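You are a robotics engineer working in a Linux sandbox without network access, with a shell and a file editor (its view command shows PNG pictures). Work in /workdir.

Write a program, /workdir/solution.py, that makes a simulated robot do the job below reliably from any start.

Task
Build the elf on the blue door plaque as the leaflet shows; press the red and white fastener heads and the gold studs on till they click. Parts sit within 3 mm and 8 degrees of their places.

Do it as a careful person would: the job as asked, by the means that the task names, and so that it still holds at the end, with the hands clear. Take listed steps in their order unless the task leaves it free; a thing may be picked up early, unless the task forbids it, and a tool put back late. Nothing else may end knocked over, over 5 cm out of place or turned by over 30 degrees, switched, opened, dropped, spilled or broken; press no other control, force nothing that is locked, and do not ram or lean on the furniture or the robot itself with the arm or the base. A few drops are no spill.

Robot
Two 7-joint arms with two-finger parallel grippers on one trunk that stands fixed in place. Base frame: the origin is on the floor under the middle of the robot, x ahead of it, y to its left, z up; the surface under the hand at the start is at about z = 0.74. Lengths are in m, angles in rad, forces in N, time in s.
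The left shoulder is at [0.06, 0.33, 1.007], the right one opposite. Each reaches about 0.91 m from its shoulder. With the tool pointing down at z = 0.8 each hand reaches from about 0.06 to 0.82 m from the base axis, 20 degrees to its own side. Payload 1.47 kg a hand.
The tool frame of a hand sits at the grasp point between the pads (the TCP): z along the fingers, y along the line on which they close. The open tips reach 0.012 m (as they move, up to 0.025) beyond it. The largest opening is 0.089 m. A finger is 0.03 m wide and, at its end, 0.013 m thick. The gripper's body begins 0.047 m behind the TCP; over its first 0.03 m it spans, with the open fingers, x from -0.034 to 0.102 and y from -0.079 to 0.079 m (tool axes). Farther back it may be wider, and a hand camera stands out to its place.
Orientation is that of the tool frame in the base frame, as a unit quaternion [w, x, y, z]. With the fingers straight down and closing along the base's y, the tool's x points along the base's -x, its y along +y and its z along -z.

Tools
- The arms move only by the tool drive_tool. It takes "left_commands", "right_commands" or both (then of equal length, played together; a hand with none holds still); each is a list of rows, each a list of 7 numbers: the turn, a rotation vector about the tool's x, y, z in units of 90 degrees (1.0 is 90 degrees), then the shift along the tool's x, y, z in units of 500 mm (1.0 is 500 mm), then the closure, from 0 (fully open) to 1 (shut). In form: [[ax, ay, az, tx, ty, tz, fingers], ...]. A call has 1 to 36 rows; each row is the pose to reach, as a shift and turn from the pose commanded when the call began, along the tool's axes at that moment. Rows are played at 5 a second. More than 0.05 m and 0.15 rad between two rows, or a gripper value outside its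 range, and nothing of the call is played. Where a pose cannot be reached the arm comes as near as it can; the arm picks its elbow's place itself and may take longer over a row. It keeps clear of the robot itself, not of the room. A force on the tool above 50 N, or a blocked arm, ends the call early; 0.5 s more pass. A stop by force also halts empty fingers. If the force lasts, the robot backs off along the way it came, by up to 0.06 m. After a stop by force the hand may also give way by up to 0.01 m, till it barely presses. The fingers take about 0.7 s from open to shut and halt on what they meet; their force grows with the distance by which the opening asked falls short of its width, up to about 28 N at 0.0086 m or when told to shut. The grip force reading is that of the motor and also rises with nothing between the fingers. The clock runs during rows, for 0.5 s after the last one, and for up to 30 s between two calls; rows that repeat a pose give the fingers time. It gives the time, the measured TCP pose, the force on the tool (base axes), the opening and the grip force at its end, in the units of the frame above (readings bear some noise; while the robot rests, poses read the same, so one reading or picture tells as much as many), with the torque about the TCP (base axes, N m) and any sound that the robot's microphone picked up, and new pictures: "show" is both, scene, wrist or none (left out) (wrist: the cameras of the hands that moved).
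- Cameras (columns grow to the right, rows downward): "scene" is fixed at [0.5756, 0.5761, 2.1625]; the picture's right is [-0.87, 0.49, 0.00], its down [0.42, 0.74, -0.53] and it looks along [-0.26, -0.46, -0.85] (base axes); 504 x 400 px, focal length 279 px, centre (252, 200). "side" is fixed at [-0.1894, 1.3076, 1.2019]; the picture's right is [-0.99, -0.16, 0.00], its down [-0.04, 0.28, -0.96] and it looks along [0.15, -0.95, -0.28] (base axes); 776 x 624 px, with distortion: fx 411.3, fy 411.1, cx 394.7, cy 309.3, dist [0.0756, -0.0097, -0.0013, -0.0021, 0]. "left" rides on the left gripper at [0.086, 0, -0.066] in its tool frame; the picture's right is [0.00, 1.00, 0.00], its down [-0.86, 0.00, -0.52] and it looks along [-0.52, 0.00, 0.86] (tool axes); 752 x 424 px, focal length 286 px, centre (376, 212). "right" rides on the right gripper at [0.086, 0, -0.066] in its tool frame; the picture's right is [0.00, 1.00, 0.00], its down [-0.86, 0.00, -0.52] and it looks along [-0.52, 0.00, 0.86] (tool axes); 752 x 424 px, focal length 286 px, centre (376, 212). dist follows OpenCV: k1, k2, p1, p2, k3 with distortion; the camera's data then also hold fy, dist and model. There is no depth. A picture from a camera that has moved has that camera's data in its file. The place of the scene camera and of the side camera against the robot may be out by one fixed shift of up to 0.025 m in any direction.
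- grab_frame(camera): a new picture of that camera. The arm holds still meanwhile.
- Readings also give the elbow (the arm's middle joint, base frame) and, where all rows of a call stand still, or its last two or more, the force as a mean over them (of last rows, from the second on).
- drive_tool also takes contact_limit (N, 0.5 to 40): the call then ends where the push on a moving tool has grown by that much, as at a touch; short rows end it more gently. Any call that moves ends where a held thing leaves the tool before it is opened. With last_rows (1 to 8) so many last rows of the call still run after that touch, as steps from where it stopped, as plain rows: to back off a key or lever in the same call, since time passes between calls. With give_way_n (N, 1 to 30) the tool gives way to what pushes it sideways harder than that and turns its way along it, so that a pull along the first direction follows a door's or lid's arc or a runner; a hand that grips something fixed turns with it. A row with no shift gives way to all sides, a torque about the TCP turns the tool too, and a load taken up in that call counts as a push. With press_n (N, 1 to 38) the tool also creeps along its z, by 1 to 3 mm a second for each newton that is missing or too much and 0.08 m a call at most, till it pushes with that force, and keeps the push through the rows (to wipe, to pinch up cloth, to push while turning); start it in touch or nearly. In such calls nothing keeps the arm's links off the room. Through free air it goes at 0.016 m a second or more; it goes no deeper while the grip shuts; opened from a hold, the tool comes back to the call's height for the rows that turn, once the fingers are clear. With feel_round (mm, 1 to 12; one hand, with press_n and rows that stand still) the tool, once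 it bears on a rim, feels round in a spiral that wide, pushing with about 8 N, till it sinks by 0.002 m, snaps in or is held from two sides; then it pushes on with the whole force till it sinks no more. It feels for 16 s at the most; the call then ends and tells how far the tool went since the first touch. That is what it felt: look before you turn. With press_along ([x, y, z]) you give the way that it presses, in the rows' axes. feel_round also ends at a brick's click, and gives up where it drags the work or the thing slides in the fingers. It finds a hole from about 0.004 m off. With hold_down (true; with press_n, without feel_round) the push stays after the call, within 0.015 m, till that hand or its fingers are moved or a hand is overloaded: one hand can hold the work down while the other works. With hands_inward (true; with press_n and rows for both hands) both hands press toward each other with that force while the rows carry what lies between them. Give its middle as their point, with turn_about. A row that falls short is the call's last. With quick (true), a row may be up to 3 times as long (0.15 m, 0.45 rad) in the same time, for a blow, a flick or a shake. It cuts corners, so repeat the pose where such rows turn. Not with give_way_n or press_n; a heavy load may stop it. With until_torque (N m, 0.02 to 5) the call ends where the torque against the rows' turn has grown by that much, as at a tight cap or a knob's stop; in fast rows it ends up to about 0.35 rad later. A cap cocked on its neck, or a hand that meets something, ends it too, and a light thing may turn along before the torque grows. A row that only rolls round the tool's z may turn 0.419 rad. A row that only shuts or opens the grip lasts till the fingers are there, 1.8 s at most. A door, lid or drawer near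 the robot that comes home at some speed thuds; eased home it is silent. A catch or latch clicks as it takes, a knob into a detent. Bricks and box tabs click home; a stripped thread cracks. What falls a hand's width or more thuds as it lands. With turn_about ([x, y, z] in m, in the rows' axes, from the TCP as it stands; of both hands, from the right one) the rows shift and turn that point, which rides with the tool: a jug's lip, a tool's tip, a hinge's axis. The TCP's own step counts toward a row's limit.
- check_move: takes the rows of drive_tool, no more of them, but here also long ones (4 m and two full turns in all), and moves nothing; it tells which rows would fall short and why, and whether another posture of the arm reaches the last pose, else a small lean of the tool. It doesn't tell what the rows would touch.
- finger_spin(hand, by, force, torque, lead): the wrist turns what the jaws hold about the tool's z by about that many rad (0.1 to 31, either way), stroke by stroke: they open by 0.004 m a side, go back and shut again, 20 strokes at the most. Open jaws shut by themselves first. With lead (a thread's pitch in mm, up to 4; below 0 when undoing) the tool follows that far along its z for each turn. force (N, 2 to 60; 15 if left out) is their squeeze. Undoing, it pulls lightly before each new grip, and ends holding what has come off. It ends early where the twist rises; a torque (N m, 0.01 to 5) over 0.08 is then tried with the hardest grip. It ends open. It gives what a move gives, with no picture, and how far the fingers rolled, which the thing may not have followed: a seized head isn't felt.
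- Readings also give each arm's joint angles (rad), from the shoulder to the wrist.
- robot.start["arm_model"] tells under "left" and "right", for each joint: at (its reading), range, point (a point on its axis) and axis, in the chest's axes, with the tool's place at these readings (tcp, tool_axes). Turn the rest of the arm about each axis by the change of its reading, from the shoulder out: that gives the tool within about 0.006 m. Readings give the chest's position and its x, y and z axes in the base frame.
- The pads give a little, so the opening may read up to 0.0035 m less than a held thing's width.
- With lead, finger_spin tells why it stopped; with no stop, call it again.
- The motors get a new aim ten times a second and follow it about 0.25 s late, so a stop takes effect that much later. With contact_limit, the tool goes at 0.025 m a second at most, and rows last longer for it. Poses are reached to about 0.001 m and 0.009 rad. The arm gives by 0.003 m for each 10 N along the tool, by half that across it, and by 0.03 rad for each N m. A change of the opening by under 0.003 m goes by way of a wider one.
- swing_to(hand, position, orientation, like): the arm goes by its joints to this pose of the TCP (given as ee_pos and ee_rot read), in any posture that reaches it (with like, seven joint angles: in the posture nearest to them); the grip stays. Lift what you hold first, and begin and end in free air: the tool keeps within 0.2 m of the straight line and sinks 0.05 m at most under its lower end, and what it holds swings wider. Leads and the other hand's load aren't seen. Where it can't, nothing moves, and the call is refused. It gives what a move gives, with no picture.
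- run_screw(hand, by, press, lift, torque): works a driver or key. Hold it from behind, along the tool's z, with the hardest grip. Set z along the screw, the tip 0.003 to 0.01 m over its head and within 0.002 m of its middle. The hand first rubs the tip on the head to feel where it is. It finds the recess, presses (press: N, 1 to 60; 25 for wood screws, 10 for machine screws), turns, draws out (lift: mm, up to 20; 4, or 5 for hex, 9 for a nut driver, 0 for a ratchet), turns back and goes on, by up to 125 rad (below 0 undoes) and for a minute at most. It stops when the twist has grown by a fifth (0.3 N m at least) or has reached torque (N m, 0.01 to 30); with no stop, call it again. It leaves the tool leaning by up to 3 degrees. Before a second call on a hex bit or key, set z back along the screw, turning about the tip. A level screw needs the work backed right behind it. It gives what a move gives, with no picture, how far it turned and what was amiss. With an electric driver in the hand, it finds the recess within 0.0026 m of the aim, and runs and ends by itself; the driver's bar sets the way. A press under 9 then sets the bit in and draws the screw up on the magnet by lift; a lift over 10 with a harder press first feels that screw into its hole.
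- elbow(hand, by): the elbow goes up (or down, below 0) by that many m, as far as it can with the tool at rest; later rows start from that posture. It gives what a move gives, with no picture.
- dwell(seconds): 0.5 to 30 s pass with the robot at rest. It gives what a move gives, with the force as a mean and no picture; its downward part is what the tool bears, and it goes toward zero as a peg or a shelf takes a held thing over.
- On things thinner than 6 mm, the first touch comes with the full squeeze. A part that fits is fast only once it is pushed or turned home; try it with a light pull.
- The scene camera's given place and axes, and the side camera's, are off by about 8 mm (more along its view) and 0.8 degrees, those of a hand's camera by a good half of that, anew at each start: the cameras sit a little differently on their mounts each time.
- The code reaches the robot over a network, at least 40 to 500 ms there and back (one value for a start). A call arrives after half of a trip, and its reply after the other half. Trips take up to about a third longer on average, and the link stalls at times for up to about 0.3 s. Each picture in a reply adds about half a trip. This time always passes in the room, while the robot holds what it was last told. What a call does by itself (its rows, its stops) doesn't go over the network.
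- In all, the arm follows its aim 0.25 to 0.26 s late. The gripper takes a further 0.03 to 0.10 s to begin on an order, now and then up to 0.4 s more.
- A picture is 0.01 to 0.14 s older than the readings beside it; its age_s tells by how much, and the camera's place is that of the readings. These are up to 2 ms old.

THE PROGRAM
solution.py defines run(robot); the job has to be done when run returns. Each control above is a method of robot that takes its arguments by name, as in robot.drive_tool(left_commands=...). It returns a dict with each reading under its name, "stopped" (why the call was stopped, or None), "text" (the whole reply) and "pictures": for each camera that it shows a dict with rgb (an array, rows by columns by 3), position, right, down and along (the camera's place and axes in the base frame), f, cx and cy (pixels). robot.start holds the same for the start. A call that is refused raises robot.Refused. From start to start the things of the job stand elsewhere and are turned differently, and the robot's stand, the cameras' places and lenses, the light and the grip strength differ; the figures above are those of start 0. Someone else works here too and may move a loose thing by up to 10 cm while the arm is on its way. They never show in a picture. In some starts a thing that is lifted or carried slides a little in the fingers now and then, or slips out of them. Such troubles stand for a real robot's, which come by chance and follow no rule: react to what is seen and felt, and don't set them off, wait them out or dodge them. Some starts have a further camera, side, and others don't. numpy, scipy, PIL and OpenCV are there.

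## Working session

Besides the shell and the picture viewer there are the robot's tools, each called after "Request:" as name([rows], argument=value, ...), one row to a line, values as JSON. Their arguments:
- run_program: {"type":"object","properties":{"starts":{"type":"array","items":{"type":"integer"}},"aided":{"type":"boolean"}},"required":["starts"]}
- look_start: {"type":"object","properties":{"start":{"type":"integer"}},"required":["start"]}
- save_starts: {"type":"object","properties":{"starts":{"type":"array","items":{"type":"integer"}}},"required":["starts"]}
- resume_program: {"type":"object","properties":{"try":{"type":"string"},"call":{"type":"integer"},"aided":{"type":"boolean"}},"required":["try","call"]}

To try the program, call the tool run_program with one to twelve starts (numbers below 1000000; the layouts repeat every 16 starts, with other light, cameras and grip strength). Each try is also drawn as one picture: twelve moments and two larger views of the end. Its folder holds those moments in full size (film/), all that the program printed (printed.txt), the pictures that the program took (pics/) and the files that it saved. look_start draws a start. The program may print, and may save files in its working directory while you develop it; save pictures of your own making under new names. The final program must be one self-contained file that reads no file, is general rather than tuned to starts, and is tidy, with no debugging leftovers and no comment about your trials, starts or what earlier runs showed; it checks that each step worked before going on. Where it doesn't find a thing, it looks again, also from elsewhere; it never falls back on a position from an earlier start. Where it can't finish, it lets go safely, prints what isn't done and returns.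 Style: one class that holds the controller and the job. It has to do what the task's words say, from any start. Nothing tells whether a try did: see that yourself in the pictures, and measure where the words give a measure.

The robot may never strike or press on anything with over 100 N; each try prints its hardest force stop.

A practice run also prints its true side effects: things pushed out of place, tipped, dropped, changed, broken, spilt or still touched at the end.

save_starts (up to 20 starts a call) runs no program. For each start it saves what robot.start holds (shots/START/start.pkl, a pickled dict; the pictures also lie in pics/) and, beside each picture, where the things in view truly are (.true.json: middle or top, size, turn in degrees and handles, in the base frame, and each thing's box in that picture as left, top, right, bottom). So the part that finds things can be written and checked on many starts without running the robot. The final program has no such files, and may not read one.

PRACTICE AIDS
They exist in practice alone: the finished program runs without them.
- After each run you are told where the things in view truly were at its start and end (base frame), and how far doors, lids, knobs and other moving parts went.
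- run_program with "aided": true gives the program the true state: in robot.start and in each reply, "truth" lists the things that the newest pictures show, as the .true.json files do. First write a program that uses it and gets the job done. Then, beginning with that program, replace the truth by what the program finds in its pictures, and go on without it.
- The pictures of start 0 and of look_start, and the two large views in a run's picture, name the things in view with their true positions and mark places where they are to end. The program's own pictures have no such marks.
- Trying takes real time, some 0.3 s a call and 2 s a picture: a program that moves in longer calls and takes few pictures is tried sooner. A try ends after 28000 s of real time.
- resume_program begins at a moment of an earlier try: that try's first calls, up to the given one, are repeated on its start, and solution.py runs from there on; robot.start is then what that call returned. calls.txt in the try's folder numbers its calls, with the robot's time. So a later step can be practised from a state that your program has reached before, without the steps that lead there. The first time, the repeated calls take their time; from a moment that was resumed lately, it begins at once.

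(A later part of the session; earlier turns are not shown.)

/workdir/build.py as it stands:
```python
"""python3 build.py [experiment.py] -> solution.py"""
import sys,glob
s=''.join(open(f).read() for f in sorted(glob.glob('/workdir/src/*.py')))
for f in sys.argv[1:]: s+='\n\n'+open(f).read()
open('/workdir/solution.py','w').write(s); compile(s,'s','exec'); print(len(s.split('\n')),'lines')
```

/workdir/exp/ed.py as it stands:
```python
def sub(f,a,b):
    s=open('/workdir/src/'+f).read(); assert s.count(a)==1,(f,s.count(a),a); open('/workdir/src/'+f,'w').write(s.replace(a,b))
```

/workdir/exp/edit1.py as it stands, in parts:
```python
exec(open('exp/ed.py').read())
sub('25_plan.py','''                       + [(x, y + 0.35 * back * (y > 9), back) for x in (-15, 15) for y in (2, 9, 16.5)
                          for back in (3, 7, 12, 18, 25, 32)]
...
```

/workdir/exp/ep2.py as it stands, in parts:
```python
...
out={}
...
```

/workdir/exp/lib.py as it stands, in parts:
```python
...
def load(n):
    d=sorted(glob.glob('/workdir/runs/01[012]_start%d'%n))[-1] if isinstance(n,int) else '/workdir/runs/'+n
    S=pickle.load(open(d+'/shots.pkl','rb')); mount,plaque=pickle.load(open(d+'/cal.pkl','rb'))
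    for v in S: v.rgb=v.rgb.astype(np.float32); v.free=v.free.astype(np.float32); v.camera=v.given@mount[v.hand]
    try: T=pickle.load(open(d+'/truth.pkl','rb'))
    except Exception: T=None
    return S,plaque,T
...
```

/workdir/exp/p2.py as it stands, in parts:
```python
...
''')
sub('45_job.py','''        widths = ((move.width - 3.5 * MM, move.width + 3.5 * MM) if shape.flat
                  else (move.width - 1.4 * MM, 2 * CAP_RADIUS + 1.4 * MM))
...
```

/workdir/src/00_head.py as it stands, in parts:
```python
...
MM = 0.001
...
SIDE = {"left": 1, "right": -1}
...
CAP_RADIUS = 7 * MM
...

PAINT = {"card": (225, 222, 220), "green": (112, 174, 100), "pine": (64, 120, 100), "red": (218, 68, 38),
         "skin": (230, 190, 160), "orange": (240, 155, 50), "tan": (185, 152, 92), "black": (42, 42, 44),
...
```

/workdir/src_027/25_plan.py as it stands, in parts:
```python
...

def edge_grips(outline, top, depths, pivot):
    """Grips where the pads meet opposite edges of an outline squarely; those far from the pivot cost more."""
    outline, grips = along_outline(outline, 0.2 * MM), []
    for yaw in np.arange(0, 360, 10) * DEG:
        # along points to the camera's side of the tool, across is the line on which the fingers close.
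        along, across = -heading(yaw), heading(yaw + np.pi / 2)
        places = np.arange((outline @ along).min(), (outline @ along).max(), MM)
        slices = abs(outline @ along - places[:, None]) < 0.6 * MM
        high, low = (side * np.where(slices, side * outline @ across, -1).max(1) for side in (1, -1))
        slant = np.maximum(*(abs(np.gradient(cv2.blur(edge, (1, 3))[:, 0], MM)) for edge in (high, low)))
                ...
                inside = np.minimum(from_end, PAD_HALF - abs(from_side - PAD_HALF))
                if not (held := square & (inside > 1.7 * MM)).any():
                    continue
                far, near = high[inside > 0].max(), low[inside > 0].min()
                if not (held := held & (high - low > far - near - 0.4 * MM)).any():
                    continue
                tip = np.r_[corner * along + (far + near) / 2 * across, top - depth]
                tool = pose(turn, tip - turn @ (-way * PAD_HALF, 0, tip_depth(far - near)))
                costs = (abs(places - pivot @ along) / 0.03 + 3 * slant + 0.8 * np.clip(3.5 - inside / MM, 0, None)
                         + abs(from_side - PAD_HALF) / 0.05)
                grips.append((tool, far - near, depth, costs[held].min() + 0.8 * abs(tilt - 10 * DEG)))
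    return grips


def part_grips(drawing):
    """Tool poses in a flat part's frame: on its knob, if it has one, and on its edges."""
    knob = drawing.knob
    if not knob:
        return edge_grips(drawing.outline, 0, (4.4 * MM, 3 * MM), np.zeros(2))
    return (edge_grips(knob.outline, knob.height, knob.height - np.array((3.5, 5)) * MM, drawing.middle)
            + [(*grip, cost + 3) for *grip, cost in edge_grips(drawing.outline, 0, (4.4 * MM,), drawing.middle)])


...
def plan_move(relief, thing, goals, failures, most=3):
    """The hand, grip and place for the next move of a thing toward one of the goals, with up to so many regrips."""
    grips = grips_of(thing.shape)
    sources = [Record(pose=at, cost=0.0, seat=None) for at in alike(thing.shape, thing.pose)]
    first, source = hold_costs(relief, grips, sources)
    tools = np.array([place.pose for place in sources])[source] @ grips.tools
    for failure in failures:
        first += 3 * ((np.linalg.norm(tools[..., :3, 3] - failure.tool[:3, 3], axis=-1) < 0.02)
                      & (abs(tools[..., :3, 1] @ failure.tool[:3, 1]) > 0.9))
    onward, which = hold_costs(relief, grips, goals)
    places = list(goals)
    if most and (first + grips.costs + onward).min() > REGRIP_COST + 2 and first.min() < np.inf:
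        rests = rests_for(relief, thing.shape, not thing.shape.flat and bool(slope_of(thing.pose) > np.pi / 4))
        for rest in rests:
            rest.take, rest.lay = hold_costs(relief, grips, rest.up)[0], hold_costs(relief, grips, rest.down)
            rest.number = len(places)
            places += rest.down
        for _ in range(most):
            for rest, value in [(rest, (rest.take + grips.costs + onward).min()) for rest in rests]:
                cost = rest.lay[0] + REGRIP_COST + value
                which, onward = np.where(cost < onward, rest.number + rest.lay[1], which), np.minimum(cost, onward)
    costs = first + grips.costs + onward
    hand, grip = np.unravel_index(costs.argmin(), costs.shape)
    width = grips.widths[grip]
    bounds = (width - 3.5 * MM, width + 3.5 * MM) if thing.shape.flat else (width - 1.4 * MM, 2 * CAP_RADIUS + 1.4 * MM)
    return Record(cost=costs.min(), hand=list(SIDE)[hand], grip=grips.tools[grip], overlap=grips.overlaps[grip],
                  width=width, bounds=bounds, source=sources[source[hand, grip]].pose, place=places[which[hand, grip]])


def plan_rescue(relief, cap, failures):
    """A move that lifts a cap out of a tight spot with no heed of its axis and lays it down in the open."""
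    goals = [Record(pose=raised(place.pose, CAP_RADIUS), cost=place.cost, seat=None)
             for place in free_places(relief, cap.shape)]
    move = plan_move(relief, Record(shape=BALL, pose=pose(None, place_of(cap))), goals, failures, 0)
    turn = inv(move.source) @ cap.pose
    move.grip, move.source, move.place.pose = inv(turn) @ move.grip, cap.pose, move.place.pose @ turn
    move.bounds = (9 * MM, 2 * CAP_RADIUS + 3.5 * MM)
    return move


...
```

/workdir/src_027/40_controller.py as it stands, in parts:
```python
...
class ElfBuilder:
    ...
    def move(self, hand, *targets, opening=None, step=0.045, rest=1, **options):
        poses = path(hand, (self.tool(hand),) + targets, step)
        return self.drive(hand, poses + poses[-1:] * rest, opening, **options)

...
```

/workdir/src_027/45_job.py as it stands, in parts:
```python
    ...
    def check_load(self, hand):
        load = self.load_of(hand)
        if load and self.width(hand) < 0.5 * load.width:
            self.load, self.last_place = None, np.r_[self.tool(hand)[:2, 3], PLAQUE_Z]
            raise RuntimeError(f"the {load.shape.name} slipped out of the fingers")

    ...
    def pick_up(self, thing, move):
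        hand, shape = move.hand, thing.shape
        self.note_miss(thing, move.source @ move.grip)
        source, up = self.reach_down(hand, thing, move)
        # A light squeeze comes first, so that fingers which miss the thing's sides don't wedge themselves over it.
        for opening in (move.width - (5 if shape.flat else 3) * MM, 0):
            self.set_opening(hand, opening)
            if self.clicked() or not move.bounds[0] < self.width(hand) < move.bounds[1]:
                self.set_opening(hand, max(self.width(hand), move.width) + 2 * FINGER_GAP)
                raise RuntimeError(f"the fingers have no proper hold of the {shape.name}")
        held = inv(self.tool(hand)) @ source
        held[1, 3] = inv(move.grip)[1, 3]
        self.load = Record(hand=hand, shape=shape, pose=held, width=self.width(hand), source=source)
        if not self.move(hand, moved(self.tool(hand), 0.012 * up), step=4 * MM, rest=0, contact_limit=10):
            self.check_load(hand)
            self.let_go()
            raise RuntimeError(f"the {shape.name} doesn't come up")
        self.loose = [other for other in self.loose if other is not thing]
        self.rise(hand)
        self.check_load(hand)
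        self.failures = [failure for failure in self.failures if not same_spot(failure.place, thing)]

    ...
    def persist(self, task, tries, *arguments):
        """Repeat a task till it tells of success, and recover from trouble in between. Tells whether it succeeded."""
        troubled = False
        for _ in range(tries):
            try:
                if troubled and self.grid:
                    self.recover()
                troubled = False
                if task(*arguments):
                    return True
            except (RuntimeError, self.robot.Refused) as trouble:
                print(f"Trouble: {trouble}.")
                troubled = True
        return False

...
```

```bash
cd /workdir; cat > exp/t3.py <<'E'
exec(open('exp/ed.py').read())
sub('25_plan.py','''def edge_grips(outline, top, depths, pivot):
    """Grips where the pads meet opposite edges of an outline squarely; those far from the pivot cost more."""''','''def edge_grips(outline, top, depths, firm, pivot):
    """Grips where the pads meet opposite edges of an outline squarely.

    Those far from the pivot cost more, and so do those where the pads cover less of the edge than is firm.
    """''')
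sub('25_plan.py','''0.8 * np.clip(3.5 - inside / MM, 0, None)''','''0.8 * np.clip(firm - inside, 0, None) / MM''')
sub('25_plan.py','''    knob = drawing.knob
    if not knob:
        return edge_grips(drawing.outline, 0, (4.4 * MM, 3 * MM), np.zeros(2))
    return (edge_grips(knob.outline, knob.height, knob.height - np.array((3.5, 5)) * MM, drawing.middle)
            + [(*grip, cost + 3) for *grip, cost in edge_grips(drawing.outline, 0, (4.4 * MM,), drawing.middle)])''','''    if knob := drawing.knob:
        return (edge_grips(knob.outline, knob.height, knob.height - np.array((3.5, 5)) * MM, 5.5 * MM, drawing.middle)
                + [(*grip, cost + 3.5)
                   for *grip, cost in edge_grips(drawing.outline, 0, (4.4 * MM,), 3.5 * MM, drawing.middle)])
    weak = np.array(ROUND_ENDS.get(drawing.name.split()[0], ())) * MM
    return [(tool, width, depth, cost + 1.5 * (abs(weak - width) < 1.2 * MM).any())
            for tool, width, depth, cost in edge_grips(drawing.outline, 0, (4.4 * MM, 3 * MM), 3.5 * MM, np.zeros(2))]''')
sub('00_head.py','''PAINT = {''','''# Widths across a part's round end, in mm, where the pads have little hold.
ROUND_ENDS = {"boot": (32.5, 42.0)}

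PAINT = {''')
sub('25_plan.py','''    bounds = (width - 3.5 * MM, width + 3.5 * MM) if thing.shape.flat else (width - 1.4 * MM, 2 * CAP_RADIUS + 1.4 * MM)
    return Record(cost=costs.min(), hand=list(SIDE)[hand], grip=grips.tools[grip], overlap=grips.overlaps[grip],
                  width=width, bounds=bounds, source=sources[source[hand, grip]].pose, place=places[which[hand, grip]])''','''    bounds = (width - 1.8 * MM, width + 3.5 * MM) if thing.shape.flat else (width - 1.4 * MM, 2 * CAP_RADIUS + 1.4 * MM)
    # A light squeeze comes first, so that fingers which miss the thing's sides don't wedge themselves over it.
    openings = (width - (5 if thing.shape.flat else 3) * MM, 0)
    return Record(cost=costs.min(), hand=list(SIDE)[hand], grip=grips.tools[grip], overlap=grips.overlaps[grip],
                  width=width, bounds=bounds, openings=openings, gentle=False,
                  source=sources[source[hand, grip]].pose, place=places[which[hand, grip]])''')
sub('25_plan.py','''    move.bounds = (9 * MM, 2 * CAP_RADIUS + 3.5 * MM)
''','''    # The pads may get no more than the cap's rim or dome, and a hard squeeze would shoot it out.
    move.bounds, move.openings, move.gentle = (9.6 * MM, 2 * CAP_RADIUS + 3.5 * MM), (12 * MM, 8.8 * MM), True
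''')
sub('45_job.py','''        # A light squeeze comes first, so that fingers which miss the thing's sides don't wedge themselves over it.
        for opening in (move.width - (5 if shape.flat else 3) * MM, 0):
''','''        for opening in move.openings:
''')
sub('45_job.py','''                raise RuntimeError(f"the fingers have no proper hold of the {shape.name}")
''','''                raise RuntimeError(f"the fingers have no proper hold of the {shape.name}")
            if move.gentle and self.width(hand) > opening + 1.2 * MM:
                break
''')
sub('45_job.py','''self.width(hand) < 0.5 * load.width:''','''self.width(hand) < (load.width + self.opening[hand]) / 2:''')
E
python3 exp/t3.py; python3 build.py; python3 exp/lint.py; cat exp/ep2.py | head -40; sed -n 1,60p exp/lib.py
```

```text
2298 lines
unused def __init__
undefined set()
unread fields {None}
defaults [('pose', ['turn', 'shift']), ('tool_turn', ['roll']), ('circle', ['count']), ('along_outline', ['shift']), ('plaque_from_flakes', ['guess']), ('fit_print', ['spread']), ('cap_tones', ['rings']), ('covers', ['margin']), ('sees', ['steepness']), ('confirm', ['relief']), ('clear_of_table', ['load']), ('parking', ['tilt']), ('camera_pose', ['off']), ('plan_move', ['most']), ('cover', ['floor']), ('drive', ['opening']), ('head_for', ['opening']), ('travel', ['opening']), ('look_at', ['turn', 'tilt']), ('look_closely', ['turn']), ('relief', ['without']), ('note_miss', ['tool']), ('look_round', ['turn']), ('plan', ['most'])]
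exec(open('exp/lib.py').read())
import collections
out={}
for d in sorted(glob.glob('runs/025*/state.pkl')+glob.glob('runs/021*/state.pkl')):
    S,st,grid,g,loose=world(d.split('/')[1]); steps=make_steps(); seated=[]
    if 'PLAQUE MOVED' in open(d[:-9]+'log.txt').read(): continue
    for seats in steps:
        for seat in seats:
            if seat.shape.flat:
                c=[t for t in loose if t.shape is seat.shape]
                if not c: continue
                t=max(c,key=lambda t:t.score); loose=[x for x in loose if x is not t]
                R=make_relief(grid,g,st.plaque,st.leaflet,seated+loose); m=plan_move(R,t,seat_places(st.plaque,[seat]),[])
                out[d[5:-10],seat.name]=(m.cost,m.width,m.overlap,tool_angles(m.grip)[1]/DEG,bool(m.place.seat))
            seated.append(Record(shape=seat.shape,pose=st.plaque@seat.pose))
        if not seats[0].shape.flat: loose=[t for t in loose if t.shape.flat]
pickle.dump(out,open(sys.argv[1],'wb'))
K=collections.defaultdict(list)
for (r,n),v in out.items(): K[n.split()[-1]].append(v)
for k,v in K.items(): v=np.array(v); print(k,len(v),'cost %.2f max %.1f regrips %d'%(v[:,0].mean(),v[:,0].max(),(v[:,4]==0).sum()),'shallow',(v[:,2]<.004).sum(),dict(collections.Counter('%.0f/%.0f'%(a*1e3,t) for a,t in v[:,[1,3]]).most_common(6)))
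print([len(grips_of(d).tools) for d in DRAWINGS])
import glob,pickle,time
exec(''.join(open(f).read() for f in sorted(glob.glob('/workdir/src/*.py')) if int(f.split('/')[-1][:2])<40))
np.set_printoptions(precision=2,suppress=True,linewidth=200)
def oldview(p,he):
    M=np.stack([p['right'],p['down'],p['along']],1); U,_,Vt=np.linalg.svd(M)
    v=Record(rgb=p['rgb'].astype(np.float32),f=p['f'],centre=np.array([p['cx'],p['cy']])-.5,camera=pose(U@Vt,p['position'])@nudge(he),tool=pose(p['tcp'][1],p['tcp'][0]),opening=p.get('width',.089))
    v.free=free_mask(v); return v
def draw(v,fits=(),scale=1,box=None):
    im=np.clip(v.rgb[...,::-1],0,255).astype(np.uint8).copy()
    for c in cv2.findContours((v.free>.5).astype(np.uint8),cv2.RETR_LIST,cv2.CHAIN_APPROX_NONE)[0]: cv2.polylines(im,[c],True,(0,255,255))
    im=cv2.resize(im,None,fx=scale,fy=scale,interpolation=cv2.INTER_CUBIC)
    for d,T in fits:
        e=edge_offsets(v,d,T,2)
        for u,ok in zip((project(v,apply(T,d.points))+.5)*scale-.5,e.found&(abs(e.offset)<.9)): cv2.circle(im,tuple(np.int32(np.clip(u,-1e4,1e4)+.5)),max(scale//2-1,0),(255,0,0) if ok else (255,0,255),-1)
    if box is not None:
        c=np.int32(np.clip(box[0],box[1],np.array(v.rgb.shape[1::-1])-box[1])*scale); r=box[1]*scale; im=im[c[1]-r:c[1]+r,c[0]-r:c[0]+r]
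    return im
import sys; sys.path.insert(0,"/workdir/exp")
from show import mont
def load(n):
    d=sorted(glob.glob('/workdir/runs/01[012]_start%d'%n))[-1] if isinstance(n,int) else '/workdir/runs/'+n
    S=pickle.load(open(d+'/shots.pkl','rb')); mount,plaque=pickle.load(open(d+'/cal.pkl','rb'))
    for v in S: v.rgb=v.rgb.astype(np.float32); v.free=v.free.astype(np.float32); v.camera=v.given@mount[v.hand]
    try: T=pickle.load(open(d+'/truth.pkl','rb'))
    except Exception: T=None
    return S,plaque,T
K6=np.array([1e3,1e3,1e3,57.3,57.3,57.3])
def loadn(n):
    S,P,T=load(n)
    if not hasattr(S[0],'gain'):
      for h in P:
        cs=[]
        for v in S:
            if v.tag=='cal' and v.hand==h:
                u=project(v,apply(P[h],np.array([(0,0),(0,-20),(15,-10),(-15,10),(0,20),(-20,-20)])*MM)); ok=sample(v.free,u)>.9
                if ok.any(): cs.append(np.median(sample(cv2.blur(v.rgb,(3,3)),u)[ok],0))
        g=np.float32((105,122,159))/np.median(cs,0)
        for v in S:
            if v.hand==h:
                v.rgb=v.rgb*np.float32(g); d=(P['left'][:3,3]+P['right'][:3,3])/2; d[2]=PLAQUE_Z; d=d-P[h][:3,3]; v.camera=moved(v.camera,d); v.tool=moved(v.tool,d)
      d=(P['left'][:3,3]+P['right'][:3,3])/2; P={h:flat_pose(d[0],d[1],PLAQUE_Z,yaw_of(P[h])) for h in P}
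    return S,P,T
def u8(a): return np.ascontiguousarray(np.clip(a[...,::-1],0,255).astype(np.uint8))
def load2(n):
    d=sorted(glob.glob('/workdir/runs/*_start%d'%n))[-1] if isinstance(n,int) else '/workdir/runs/'+n
    S=pickle.load(open(d+'/shots.pkl','rb')); st=Record(**pickle.load(open(d+'/state.pkl','rb'))); st.dir=d
    class L:
        tags=[v.tag for v in S]; raw=S
        def __len__(s): return len(S)
        def __getitem__(s,i):
            v=Record(**vars(S[i])); h=v.hand; v.rgb=v.rgb*st.gain[h]; dl=st.shift[h]-v.shift; v.camera=moved(v.given@st.mount[h],dl); v.tool=moved(v.tool,dl); v.free=free_mask(v); return v
        def of(s,*tags): return [s[i] for i,t in enumerate(s.tags) if t in tags]
    return L(),st
def load3(name):
    d=sorted(glob.glob('/workdir/runs/*_start%d'%name))[-1] if isinstance(name,int) else '/workdir/runs/'+name
    S=pickle.load(open(d+'/shots.pkl','rb')); st=Record(**pickle.load(open(d+'/state.pkl','rb'))); st.dir=d
    F=sorted((f for f in glob.glob(d+'/pics/*.png') if '/000_' not in f),key=lambda f:int(f.split('/')[-1].split('_')[0])); assert len(F)==len(S),(len(F),len(S))
    class L:
        tags=[v.tag for v in S]; raw=S
        def __len__(s): return len(S)
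```

```bash
cd /workdir; sed -e "s#runs/025\*/state.pkl')+glob.glob('runs/021\*#runs/028*/state.pkl')+glob.glob('runs/026*#" -e "s/if not c: continue/if not c: continue\n                if not seat.shape.knob and 'boot' not in seat.name: loose=[x for x in loose if x is not max(c,key=lambda t:t.score)]; seated.append(Record(shape=seat.shape,pose=st.plaque@seat.pose)); continue/" -e "s/^pickle.dump.*/print({k[0][-3:]:(round(v[0],1),round(v[2]*1e3,1),round(v[3])) for k,v in out.items() if k[1]=='head'})/" exp/ep2.py > exp/ep3.py; T=400 ./py exp/ep3.py | sed 's/np.float64//g'
```

```text
Traceback (most recent call last):
  File "/workdir/exp/ep3.py", line 5, in <module>
    S,st,grid,g,loose=world(d.split('/')[1]); steps=make_steps(); seated=[]
                      ~~~~~^^^^^^^^^^^^^^^^^
  File "<string>", line 68, in world
  File "<string>", line 346, in ground_grid
ValueError: operands could not be broadcast together with remapped shapes [original->remapped]: (0,)  and requested shape (2,)
```

```bash
cd /workdir; sed -i "s#runs/026\*#runs/026_start12[89]*#; s#^    S,st,grid,g,loose=world(d.split('/')\[1\]); #    try: S,st,grid,g,loose=world(d.split('/')[1])\n    except Exception: continue\n    #" exp/ep3.py; T=400 ./py exp/ep3.py | sed 's/np.float64//g'
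```

```text
{'128': ((2.2), (9.0), 30), '129': ((1.0), (9.0), 15), '200': ((2.9), (9.0), 45), '201': ((1.6), (9.0), 30), '202': ((1.8), (9.0), 30), '203': ((0.7), (9.0), 15), '204': ((2.2), (9.0), 30), '205': ((2.7), (9.0), 15), '206': ((1.0), (9.0), 0)}
tunic 9 cost 2.58 max 11.3 regrips 1 shallow 0 {'14/0': 5, '14/30': 2, '14/15': 1, '18/15': 1}
boot 18 cost 2.94 max 5.8 regrips 0 shallow 7 {'36/0': 12, '58/0': 1, '36/45': 1, '58/45': 1, '58/15': 1, '36/15': 1}
head 9 cost 1.79 max 2.9 regrips 0 shallow 0 {'12/30': 4, '12/15': 3, '12/45': 1, '12/0': 1}
[5575, 892, 1470, 1468, 1054, 1054, 635, 622]
```

```bash
cd /workdir; cat src/17_table.py
```

```text
# ---------------------------------------------------------------- what lies on the table

DRAWINGS = [make_drawing(kind, mirrored) for kind, mirrored in (
    ("head", False), ("tunic", False), ("boot", False), ("boot", True), ("hand", False), ("hand", True),
    ("thigh", False), ("sleeve", False))]
BACKS = [make_back(drawing) for drawing in DRAWINGS]


def face_up(shape):
    return shape.front if shape.face_down else shape


def place_of(thing):
    return apply(thing.pose, thing.shape.middle)


def distance(first, second):
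    return np.linalg.norm((place_of(first) - place_of(second))[:2])


def same_spot(place, thing):
    return np.linalg.norm(place - place_of(thing)) < 0.012


def count_of(shape, things):
    return sum(face_up(thing.shape) is face_up(shape) for thing in things)


def lacking(seats, things):
    """Those of the seats for which there is none among these things."""
    return [seat for number, seat in enumerate(seats)
            if count_of(seat.shape, seats[:number]) >= count_of(seat.shape, things)]


def on_plaque(plaque, point):
    return (abs(apply(inv(plaque), point)[:2]) < PLAQUE_HALF).all()


def underside(shape, at):
    return apply(at, shape.bottom)[:, 2].min()


def covers(thing, point, margin=0.0):
    """Whether a point lies over or under a thing, seen from above."""
    outline = apply(thing.pose, thing.shape.outline)[:, :2] / MM
    return cv2.pointPolygonTest(np.float32(outline), tuple(map(float, point[:2] / MM)), True) > -margin / MM


def sees(view, point, steepness=0.5):
    return (sample(view.free, project(view, point)) > 0.9) & (unit(point - view.camera[:3, 3])[..., 2] < -steepness)


def shows(view, thing):
    """Whether a picture has a thing in view, and a flat part not just edge-on."""
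    facing = unit(view.camera[:3, 3] - place_of(thing)) @ thing.pose[:3, 2]
    return sees(view, place_of(thing)) and (facing > 0.35 or not thing.shape.flat)


def slid_to(view, thing, z):
    """A thing's pose, moved along the line of sight till its middle is at this height."""
    return moved(thing.pose, on_level(view, project(view, place_of(thing)), z) - place_of(thing))


def fit_jointly(views, first, fit):
    """Carry a fit from one picture over to all that show the part; its depth is sought along the line of sight."""
    others = [view for view in views if view is not first and shows(view, fit)]
    views = [first] + sorted(others, key=lambda view: np.linalg.norm(place_of(fit) - view.camera[:3, 3]))[:2]
    slid = [slid_to(first, fit, z) for z in TABLE_Z + np.arange(4, 38, 3) * MM]
    hits = [sum(edge_offsets(view, fit.shape, part, 2).found.sum() for view in views) for part in slid]
    return fit_print(views, fit.shape, slid[np.argmax(hits)] if others else fit.pose)


def leaning_fits(view, part):
    """Fits of a small part that is taken to lean steeply, along its length, about where it seems to lie."""
    shape, fits = part.shape, []
    centre, length = pose(None, (*shape.middle, 0)), unit(shape.holes[1] - shape.holes[0])
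    for lean in () if shape.knob else np.array((-65, -45, 45, 65)) * DEG:
        at = flat_pose(*place_of(part), yaw_of(part.pose)) @ nudge((0, 0, 0, *lean * length, 0)) @ inv(centre)
        if shows(view, tipped := Record(shape=shape, pose=at)):
            fits.append(refit([view], shape, slid_to(view, tipped, PLAQUE_Z + 18 * MM), 0.02, 0.01, 0.3, 0.5))
    return [fit for fit in fits if fit.score > 0.6 and fit.visible > 0.6]


def fit_in_space(views, first, fit):
    """A part's pose in all the pictures; if it doesn't fit there as it lies, it may be leaning on pegs."""
    joint = fit_jointly(views, first, fit)
    tries = [fit_jointly(views, first, part) for part in leaning_fits(first, fit)] if joint.score < 0.8 else []
    joint = best_of([joint] + [part for part in tries if part.score > joint.score + 0.15])
    return joint if joint.score > 0.7 * fit.score else fit


def confirm(views, thing, relief=None):
    """A known thing as these pictures show it, or None if it isn't there."""
    views = [view for view in views if shows(view, thing)]
    if not views:
        return None
    if thing.shape.flat:
        fit = fit_print(views, thing.shape, thing.pose)
        return fit if fit.score > 0.6 and fit.visible > 0.4 else None
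    fit = locate_cap(views, thing, relief)
    colours = [cap_colour(cap_tones(view, place_of(fit))) for view in views]
    return fit if fit.score > 0.28 and thing.shape.kind in colours else None


def refit(views, shape, guess, shift, lift, tip, turn):
    """Refine a pose of which it is known how far it may be out: sideways, in height, in slope and in its turn."""
    if shape.flat:
        return fit_print(views, shape, guess, (shift, shift, lift, tip, tip, turn))
    spread = np.sqrt((guess[:3, :3].T ** 2) @ np.square((shift, shift, lift)))
    return fit_cap(views, shape, guess, (*spread, tip, tip))


def last_check(view, thing, at):
    """A thing's pose with one more picture taken into account; None if that shows it to have moved."""
    now = refit([view], thing.shape, at, 4 * MM, 0.3 * MM, 0.01, 0.1)
    if now.score < (0.5 if thing.shape.flat else 0.25) or np.linalg.norm((now.pose - at)[:3, 3]) > 3 * MM:
        return None
    lift, tip = (2 * MM, 0.04) if thing.shape.flat else (0.05 * MM, 0.002)
    return refit(thing.views + [view], thing.shape, at, 3 * MM, lift, tip, 0.1).pose


def finger_middle(view):
    """How far beside the tool's axis the fingers have closed: the line about which their picture is symmetric."""
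    step = 0.1 * MM
    across, back = np.meshgrid(np.arange(-260, 261) * step, np.arange(1, 22) * MM)
    points = np.dstack([np.full_like(back, PAD_HALF), across, tip_depth(view.opening) - back])
    shade = np.log(sample(view.rgb, project(view, apply(view.tool, points))).max(-1) + 20)
    edges = np.tanh(8 * (shade[:, 6:] - shade[:, :-6]))
    mirrored = [-(np.roll(edges, -shift, 1) * np.roll(edges, -shift, 1)[:, ::-1]).sum() for shift in range(-20, 21)]
    return (np.argmax(mirrored) - 20) * step


def measure_load(view, load):
    """The pose of the thing in the hand, which may have slid along the pads; one picture can't tell its height."""
    view = Record(**vars(view))
    expected, across = view.tool @ load.pose, view.tool[:3, 1]
    if load.shape.flat:
        # The hand may throw a deep shadow on the part.
        spots = load.shape.top[::5]
        shown = sample(view.rgb, project(view, apply(expected, spots)))
        paint = load.shape.rgb[cell_index(load.shape.grid, spots)]
        view.rgb = view.rgb * np.float32(np.clip(0.8 * np.median(paint.sum(1) / (shown.sum(1) + 1)), 1, 3))
    else:
        expected = moved(expected, (finger_middle(view) - load.pose[1, 3]) * across)
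        # Only a cap's front and back stand out between the pads.
        left, right = (project(view, expected[:3, 3] + side * 5.6 * MM * across)[0] for side in (-1, 1))
        view.free = np.zeros_like(view.free)
        view.free[:, int(left):int(right) + 2] = 1
    fits = []
    for slide in np.array((0, -2, 2, -4, 4, -6, 6, -8, 8)) * MM:
        guess = moved(expected, slide * unit(view.tool[:3, 0] * (1, 1, 0)))
        fits.append(refit([view], load.shape, guess, 4 * MM, 0.1 * MM, 0.06, 0.2) if load.shape.flat
                    else fit_cap([view], load.shape, guess, np.array((1.5, 0.05, 0.05, 5, 10)) * MM))
        fits[-1].score -= abs(slide) / 0.08
    best = best_of(fits)
    return best.pose if best.score > (0.45 if load.shape.flat else 0.3) else expected


def sits(views, drawing, seat):
    """Whether a flat part lies on its seat, level and all the way down."""
    fit = refit(views, drawing, seat, 4 * MM, 4 * MM, 0.1, 0.1)
    errors = apply(fit.pose, drawing.holes) - apply(seat, drawing.holes)
    # No part can lie lower than its seat, so a depth counts for less than a height.
    errors[:, 2] = np.maximum(errors[:, 2], -0.4 * errors[:, 2])
    return fit.score > 0.55 and np.linalg.norm(errors, axis=1).max() < 2.5 * MM and slope_of(fit.pose) < 5 * DEG


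def paint_spots(view):
    """Where the picture shows patches of the parts' red or green: place and area of each."""
    colour = tint(view.rgb)[..., 0]
    spots = []
    for mask in (colour > 0.2, colour < -0.07):
        mask = cv2.morphologyEx(np.uint8(mask & (view.free > 0)), cv2.MORPH_OPEN, disc(1))
        _, _, boxes, middles = cv2.connectedComponentsWithStats(mask)
        places = on_level(view, middles[1:], PLAQUE_Z)
        depths = apply(inv(view.camera), places)[:, 2]
        areas = boxes[1:, 4] * (depths / view.f) ** 2 * depths / (view.camera[2, 3] - PLAQUE_Z)
        spots += [(place, area) for place, area in zip(places, areas) if 260 * MM ** 2 < area < 0.012]
    return spots


def hole_spots(view):
    """Where the picture shows dark dots on plain card, taken to lie at the plaque's height."""
    shade = cv2.GaussianBlur(view.rgb[..., 2], (0, 0), 1.3)
    dark = (shade == cv2.erode(shade, disc(4))) & (shade < 0.75 * cv2.morphologyEx(shade, cv2.MORPH_CLOSE, disc(7)))
    spots = []
    for place in on_level(view, np.argwhere(dark & (view.free > 0))[:, ::-1], PLAQUE_Z):
        ring = cap_tones(view, place, ((5.2, 12),))
        if sees(view, place) and abs(tint(ring)).max() < 0.055 and ring[:, 2].min() > max(0.75 * ring[:, 2].max(), 60):
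            spots.append(place)
    return spots


def find_prints(views, wanted, middle, half, known):
    """Fits of the parts that lie face up, found by their paint."""
    spots = [(np.linalg.norm(place - view.camera[:3, 3]), place, area, view) for view in views
             for place, area in paint_spots(view) if (abs(place - middle)[:2] < half).all() and sees(view, place)]
    fits = []
    for _, place, area, view in sorted(spots, key=lambda spot: spot[0]):
        sure = [fit for fit in fits if fit.score > 0.85]
        if any(covers(thing, place, 4 * MM) for thing in known + sure):
            continue
        left = [drawing for drawing in DRAWINGS
                if count_of(drawing, wanted) > count_of(drawing, sure) and area < 1.3 * drawing.area]
        matches = [match_print(view, drawing, place, drawing.reach * 0.75, PLAQUE_Z, known + sure) for drawing in left]
        tries = [fit_print([view], match.shape, match.pose) for match in matches if match.misfit < 0.17]
        tries = [fit for fit in tries if fit.score > 0.55 and fit.visible > 0.6]
        if tries:
            best = best_of(tries)
            fits.append(Record(shape=best.shape, pose=fit_in_space(views, view, best).pose, score=best.score))
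    return fits


def find_strays(views, missing, middle, half, known):
    """Fits of parts that have gone missing; they may lie on others or lean, so they are sought all over the stretch."""
    fits = []
    for drawing, view in product(DRAWINGS, views):
        if count_of(drawing, missing):
            twins = [thing for thing in known if thing.shape.kind == drawing.kind]
            matches = [match_print(view, drawing, middle, half, PLAQUE_Z + z * MM, twins) for z in (0, 12, 24)]
            tries = [refit([view], drawing, match.pose, 0.02, 0.01, 0.3, 0.5) for match in matches]
            for place, _ in paint_spots(view):
                if (abs(place - middle)[:2] < half).all() and not any(covers(thing, place) for thing in known):
                    tries += leaning_fits(view, match_print(view, drawing, place, drawing.reach / 2, PLAQUE_Z, []))
            fit = best_of(tries)
            if fit.score > 0.55 and fit.visible > 0.6 and all(distance(fit, twin) > 8 * MM for twin in twins):
                fits.append(Record(shape=drawing, pose=fit_in_space(views, view, fit).pose, score=fit.score))
    return fits


def find_backs(views, wanted, middle, half):
    """Fits of the parts that lie face down, found by pairs of their holes."""
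    backs, fits = [back for back in BACKS if count_of(back, wanted)], []
    for view in views if backs else ():
        eye = view.camera[:3, 3]
        spots = [place for place in hole_spots(view) if (abs(place - middle)[:2] < half + 0.03).all()]
        for (first, second), back in product(permutations(spots, 2), backs):
            span, seen = back.holes[1] - back.holes[0], (second - first)[:2]
            between = eye + ((first + second) / 2 - eye) * np.linalg.norm(span) / np.linalg.norm(seen)
            if -0.035 < between[2] - PLAQUE_Z < 0.035:
                guess = flat_pose(*between, np.arctan2(*seen[::-1]) - np.arctan2(*span[::-1]))
                fit = fit_print([view], back, guess @ pose(None, (*-back.holes[:2].mean(0), 0)))
                if fit.score > 0.6 and fit.visible > 0.6:
                    fits.append(Record(shape=back, pose=fit_in_space(views, view, fit).pose, score=fit.score))
    return fits


def surest(fits, wanted):
    """The best of these fits that lie apart, no more of each shape than are wanted."""
    found = []
    for fit in sorted(fits, key=lambda fit: -fit.score):
        spare = count_of(fit.shape, wanted) > count_of(fit.shape, found)
        if spare and fit.score > 0.6 and not any(covers(other, place_of(fit)) for other in found):
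            found.append(fit)
    return found


def find_parts(views, wanted, middle, half, known):
    """Flat parts in a stretch of the table, other than the known ones; wanted lists the seats that need one."""
    return surest(find_prints(views, wanted, middle, half, known) + find_backs(views, wanted, middle, half), wanted)


def find_caps(views, middle, half, parts, seated, plaque, leaflet):
    """Loose caps in a stretch of the table, the surest first; they are taken to stand upright."""
    def on_any(things, spot):
        pixel = project(spot.view, spot.place)
        return any(covers(thing, on_level(spot.view, pixel, place_of(thing)[2] + height), margin)
                   for thing in things for height, margin in ((0, 2 * MM), (8 * MM, -8 * MM)))

    fittings, spots = cKDTree(apply(plaque, FITTINGS)), []
    for spot in chain(*(spot_caps(view, middle, half, BOARD_Z + 3 * MM) for view in views)):
        sight = np.array([on_level(spot.view, project(spot.view, spot.place), PLAQUE_Z + z * MM) for z in (5, 11, 17)])
        if on_plaque(plaque, sight[0]):
            spot.place = sight[0]
        # Prints and pegs can look round too, so a cap among them has to show more clearly.
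        if on_any(seated, spot) or fittings.query(sight)[0].min() < 6 * MM:
            spot.place, spot.score = sight[1], spot.score - 0.27
        known = on_any(parts + [thing for thing in seated if not thing.shape.flat], spot)
        if spot.score > 0.5 and not known and leaflet_height(leaflet, spot.place) == TABLE_Z:
            spots.append(spot)
    groups = []
    for spot in sorted(spots, key=lambda spot: -spot.score):
        near = [group for group in groups if np.linalg.norm(group[0].place - spot.place) < 11 * MM]
        if near:
            near[0].append(spot)
        else:
            groups.append([spot])
    return [Record(shape=CAPS[group[0].colour], pose=pose(None, np.mean([spot.place for spot in group], 0)),
                   score=group[0].score) for group in groups]


def mosaic(views, grid, z):
    """The median of the pictures on a level grid; NaN where none looks down on it."""
    layers = []
    for view in views:
        rgb, seen = from_above(view, grid, z)
        seen &= np.linalg.norm(grid.xy - view.camera[:2, 3], axis=-1) < 1.3 * (view.camera[2, 3] - z)
        layers.append(np.where(seen[..., None], rgb, np.nan))
    layers = np.sort(layers, 0)
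    count = (~np.isnan(layers)).sum(0, keepdims=True)
    return np.take_along_axis(layers, count // 2, 0)[0]


def find_boards(views, plaque):
    """The corners of the wooden boards beside the plaque."""
    boards = []
    for side in (-1, 1):
        grid = ground_grid(plaque[:3, 3] + (0, side * 0.31, 0), (0.24, 0.2), 1.5 * MM)
        yellow = np.nan_to_num(tint(mosaic(views, grid, BOARD_Z))[..., 1])
        wood = np.median(yellow[yellow > 0.05]) if (yellow > 0.05).any() else 1.0
        mask = cv2.morphologyEx(np.uint8(abs(yellow - wood) < 0.42 * wood), cv2.MORPH_OPEN, disc(3))
        points = grid.xy[mask > 0]
        # Each side lies where the count of wooden cells falls off most sharply.
        best = (0,)
        for yaw in np.arange(-20, 20, 0.25) * DEG:
            axes = flat_pose(0, 0, 0, yaw)[:2, :2]
            sharpness, limits = 0, []
            for along in ((points - grid.xy.mean((0, 1))) @ axes).T:
                counts = np.histogram(along, 400, (-0.3, 0.3))[0]
                rise = np.convolve(counts, (1, 1, 1, -1, -1, -1), "same")
                first = rise[:180].argmax()
                last = first + 150 + rise[first + 150:first + 240].argmin()
                sharpness += rise[first] - rise[last]
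                limits.append(np.array([first, last]) * 1.5 * MM - 0.3)
            if sharpness > best[0]:
                best = (sharpness, np.array([(limits[0][i], limits[1][j]) for i, j in ((0, 0), (0, 1), (1, 1), (1, 0))])
                        @ axes.T + grid.xy.mean((0, 1)))
        boards += [trim_board(views, corners, wood) for corners in best[1:]]
    return boards


def trim_board(views, corners, wood):
    """Move each side of a board to where the pictures that look down steeply show the wood to end."""
    steps, corners = np.arange(-10, 10.1, 0.25) * MM, corners.copy()
    for first, second in ((0, 1), (1, 2), (2, 3), (3, 0)):
        out = unit(corners[first] - corners[first - 1])
        spots, offsets = np.linspace(corners[first], corners[second], 30)[1:-1], []
        for view in views:
            level = TABLE_Z if (view.camera[:2, 3] - spots[0]) @ out > 0 else BOARD_Z
            pixels = project(view, at_height(spots[:, None] + steps[:, None] * out, level))
            yellow = tint(sample(view.rgb, pixels))[..., 1] / wood
            clean = (abs(yellow[:, :12].mean(1) - 1) < 0.4) & (yellow[:, -12:].mean(1) < 0.4)
            clean &= sees(view, at_height(spots, level), 0.7)
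            offsets += list(steps[4:-4][(yellow[:, :-8] - yellow[:, 8:]).argmax(1)][clean])
        if len(offsets) > 5:
            corners[[first, second]] += np.median(offsets) * out
    return corners


def find_leaflet(views, plaque):
    """The middle of the leaflet's foot, the first long straight edge behind the plaque; its x points backward."""
    grid = ground_grid(plaque[:3, 3] + (0.26, 0, 0), (0.13, 0.45), 1.5 * MM)
    shade = cv2.GaussianBlur(np.log(mosaic(views, grid, TABLE_Z).mean(-1) + 30), (0, 0), 0.8, sigmaY=3)
    slope = np.clip(np.nan_to_num(abs(np.gradient(shade, axis=1))), 0, 0.03)
    feet = [flat_pose(plaque[0, 3] + ahead, plaque[1, 3], TABLE_Z, yaw)
            for ahead in np.arange(0.2, 0.33, 1.5 * MM) for yaw in np.arange(-10, 10.1, 0.5) * DEG]
    line = np.c_[np.zeros(60), np.linspace(-0.145, 0.145, 60)]
    strength = np.percentile(sample(slope, cells(grid, [apply(foot, line) for foot in feet])), 25, axis=1)
    first = np.argmax(strength >= 0.6 * strength.max())
    foot = feet[first + strength[first:first + 160].argmax()]
    across = np.arange(-0.44, 0.44, 5 * MM)
    edge = np.max([sample(slope, cells(grid, apply(foot, np.c_[np.full(len(across), ahead * MM), across])))
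                   for ahead in (-1.5, 0, 1.5)], 0)
    covered = np.convolve(edge, np.ones(int(2 * LEAFLET_HALF / (5 * MM))), "same")
    return foot @ pose(None, (0, across[covered.argmax()], 0))


def leaflet_height(leaflet, points):
    """How high the leaflet stands at these places, with a margin round it."""
    behind, across = np.moveaxis(apply(inv(leaflet), points)[..., :2], -1, 0)
    under = (behind > -4 * MM) & (abs(across) < LEAFLET_HALF + 0.015)
    return TABLE_Z + under * np.clip(0.02 + behind / np.tan(LEAFLET_LEAN), 0, 0.35)


def find_foam(views, grid, things):
    """Which cells of a grid show the boards' dark foam pads, and which cells show at all."""
    shown, dark = np.zeros(grid.shape, bool), np.ones(grid.shape, bool)
    for view in views:
        rgb, seen = from_above(view, grid, FOAM_Z)
        hidden = np.zeros(grid.shape, np.uint8)
        for thing in things:
            if sees(view, place_of(thing), 0.3):
                outline = on_level(view, project(view, apply(thing.pose, thing.shape.outline)), FOAM_Z)
                fill(hidden, cells(grid, outline), 1)
        seen &= np.linalg.norm(grid.xy - view.camera[:2, 3], axis=-1) < view.camera[2, 3] - FOAM_Z
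        seen &= cv2.dilate(hidden, disc(2)) == 0
        shown |= seen
        dark &= ~seen | ((rgb.max(-1) < 110) & (abs(tint(rgb)).max(-1) < 0.07))
    return cv2.morphologyEx(np.uint8(dark & shown), cv2.MORPH_OPEN, disc(3)) > 0, shown
```

```bash
cd /workdir; cut -c1-125 src/05_data.py | sed -n '1,22p;112,129p'; grep -n -i -E "start |trial|run [0-9]|debug|earlier|TODO|layout|print\(|open\(|pickle|truth" solution.py | cut -c1-160; awk 'length>120' solution.py | wc -l; grep -c "^class " solution.py
```

```text
# The snow flakes printed on the plaque: x,y in the plaque's frame, in units of 0.01 mm.
FLAKES = """
    -9246,15085 7855,15044 6771,14483 -11632,11194 -9747,12319 -8232,9235 7547,10774 8038,9140 -11057,7178 -8240,8261
    -7924,7136 5894,8290 7312,7358 7537,8308 8012,7424 10389,8836 10612,8256 11513,8789 -8516,6169 -7650,6067
    -6532,5518 4997,5933 6212,6299 -11857,4102 -10700,3885 -9807,3592 6946,4082 8337,4857 8370,3606 9613,3914
    11471,4983 -8392,2108 9088,1580 9670,2831 11396,2022 11970,2215 -9885,-7 -5349,-25 10262,-94 -11017,-2748
    -5800,-2541 7193,-3984 11362,-3578 -7075,-6317 10635,-6336 11077,-5437 4968,-7693 6310,-8093 10352,-7778
    -9017,-10041 -7543,-10192 -6310,-9683 -669,-9719 10401,-10486 -9861,-12191 -8293,-11167 -575,-12921 6434,-12337
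    9109,-11754 -11453,-13657 -9877,-13016 -8661,-13009 -8210,-13782 -7619,-13342 1099,-13235
"""

# The print of each flat part as coloured polygons, painted in this order: x,y in units of 0.1 mm. "card" is the
# outline. Hand and boot are those for the plaque's +x side; the other two are their mirror images.
PRINTS = {
    "sleeve": """
        card: -303,15 -302,-21 -291,-52 -278,-71 -249,-95 -209,-109 -6,-140 232,-103 257,-90 283,-65 303,-15 302,21
            291,52 278,71 249,95 209,109 6,140 -232,103 -257,90 -283,65;
        green: -295,13 -295,-13 -287,-41 -271,-67 -245,-88 -209,-101 -6,-132 20,-131 228,-96 253,-83 276,-61 287,-41
            295,-13 295,13 287,41 271,67 245,88 209,101 6,132 -20,131 -228,96 -253,83 -276,61 -287,41;
    """,
    "thigh": """
        card: -317,28 -319,-13 -308,-57 -286,-92 -248,-123 -185,-142 -14,-169 52,-165 190,-141 240,-127 274,-104
        orange: -28,1052 -39,1052 -75,1019 -119,1002 -159,1003 -195,1016 -212,992 -242,965 -267,957 -307,965 -339,927
            -367,907 -409,892 -448,892 -456,885 -473,834 -480,792 -474,729 -462,680 -456,668 -450,667 -443,701
            -434,701 -417,646 -368,535 -336,503 -319,501 -300,561 -300,587 -312,628 -327,658 -359,703 -375,735
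            -377,779 -371,802 -356,826 -344,831 -340,826 -337,782 -318,759 -309,793 -298,814 -279,835 -252,853
            -196,869 -99,876 -31,902 7,941 18,965 23,994 12,1020;
        orange: 33,1009 31,999 42,966 66,927 100,898 136,883 157,882 141,904 135,922 139,947 156,969 178,978 201,977
            222,969 244,949 264,910 265,881 252,845 222,800 252,801 296,824 306,822 297,755 298,715 305,687 334,627
            373,592 382,594 406,673 411,761 405,812 413,815 434,790 440,789 446,800 449,830 448,880 437,941 406,1008
            395,1011 366,999 334,999 306,1011 273,1044 225,1036 190,1049 172,1063 164,1062 138,1034 111,1017 84,1008;
        red: 63,467 55,470 33,452 -2,438 -38,439 -84,463 -89,461 -82,437 -61,412 -45,402 -10,394 17,401 37,414 59,447;
        red: 370,1299 354,1328 329,1358 284,1396 282,1460 274,1494 260,1525 227,1556 190,1577 144,1588 94,1589 -1,1565
            -64,1564 -144,1572 -196,1565 -238,1548 -282,1516 -319,1481 -357,1433 -357,1381 -365,1350 -336,1311
            -325,1265 -329,1233 -348,1195 -379,1166 -425,1149 -440,1107 -467,1091 -487,1091 -499,1096 -532,1131
            -565,1125 -578,1111 -591,1085 -593,1056 -587,1030 -565,1003 -552,996 -499,989 -434,994 -369,1019 -320,1050
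            -263,1103 -233,1137 -183,1215 -137,1267 -108,1285 -79,1295 -46,1297 -29,1293 -7,1282 16,1263 46,1274
            73,1276 114,1262 131,1303 149,1323 177,1339 208,1347 238,1343 267,1328 291,1304 312,1266 368,1285;
    """,
}
592:def match_print(view, drawing, middle, reach, z, without):
637:def fit_print(views, drawing, guess, spread=(0.02, 0.02, 0.008, 0.2, 0.2, 0.5)):
640:    # Further unknowns: by how many pixels the rim swells, and how far each earlier camera is off against the last.
826:        start = resting = cap_pose(place, yaw * DEG, slope * DEG)
927:    return fit_print(views, fit.shape, slid[np.argmax(hits)] if others else fit.pose)
955:        fit = fit_print(views, thing.shape, thing.pose)
965:        return fit_print(views, shape, guess, (shift, shift, lift, tip, tip, turn))
1062:        matches = [match_print(view, drawing, place, drawing.reach * 0.75, PLAQUE_Z, known + sure) for drawing in left]
1063:        tries = [fit_print([view], match.shape, match.pose) for match in matches if match.misfit < 0.17]
1077:            matches = [match_print(view, drawing, middle, half, PLAQUE_Z + z * MM, twins) for z in (0, 12, 24)]
1081:                    tries += leaning_fits(view, match_print(view, drawing, place, drawing.reach / 2, PLAQUE_Z, []))
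1099:                fit = fit_print([view], back, guess @ pose(None, (*-back.holes[:2].mean(0), 0)))
1367:    start = lying_flat(sightings[0][1].pose)
1370:        return start @ flat_pose(*values[6:8], 0, values[8])
1415:        place = flat_pose(*(start + end)[:2] / 2, THICK, np.arctan2(end[1] - start[1], end[0] - start[0]))
1776:        start = self.tool(hand)
1783:            start = batch[-1]
2245:            print(f"The {seat.name} doesn't sit as it should.")
2281:                print(f"Trouble: {trouble}.")
2291:            print("The hands aren't clear.")
2293:        print(f"Not done: {', '.join(missing)}." if missing else "The elf is built.")
0
1
```

```bash
cd /workdir; python3 - <<'E'
exec(open('exp/ed.py').read())
sub('45_job.py','except (RuntimeError, self.robot.Refused) as trouble:','except (RuntimeError, ValueError, IndexError, self.robot.Refused) as trouble:')
E
python3 build.py; rm -rf src_030; cp -r src src_030; cp solution.py src_030/solution_final.txt; md5sum solution.py
```

```text
2298 lines
de7ef5fceaf5f882051740480cfb84ae  solution.py
```

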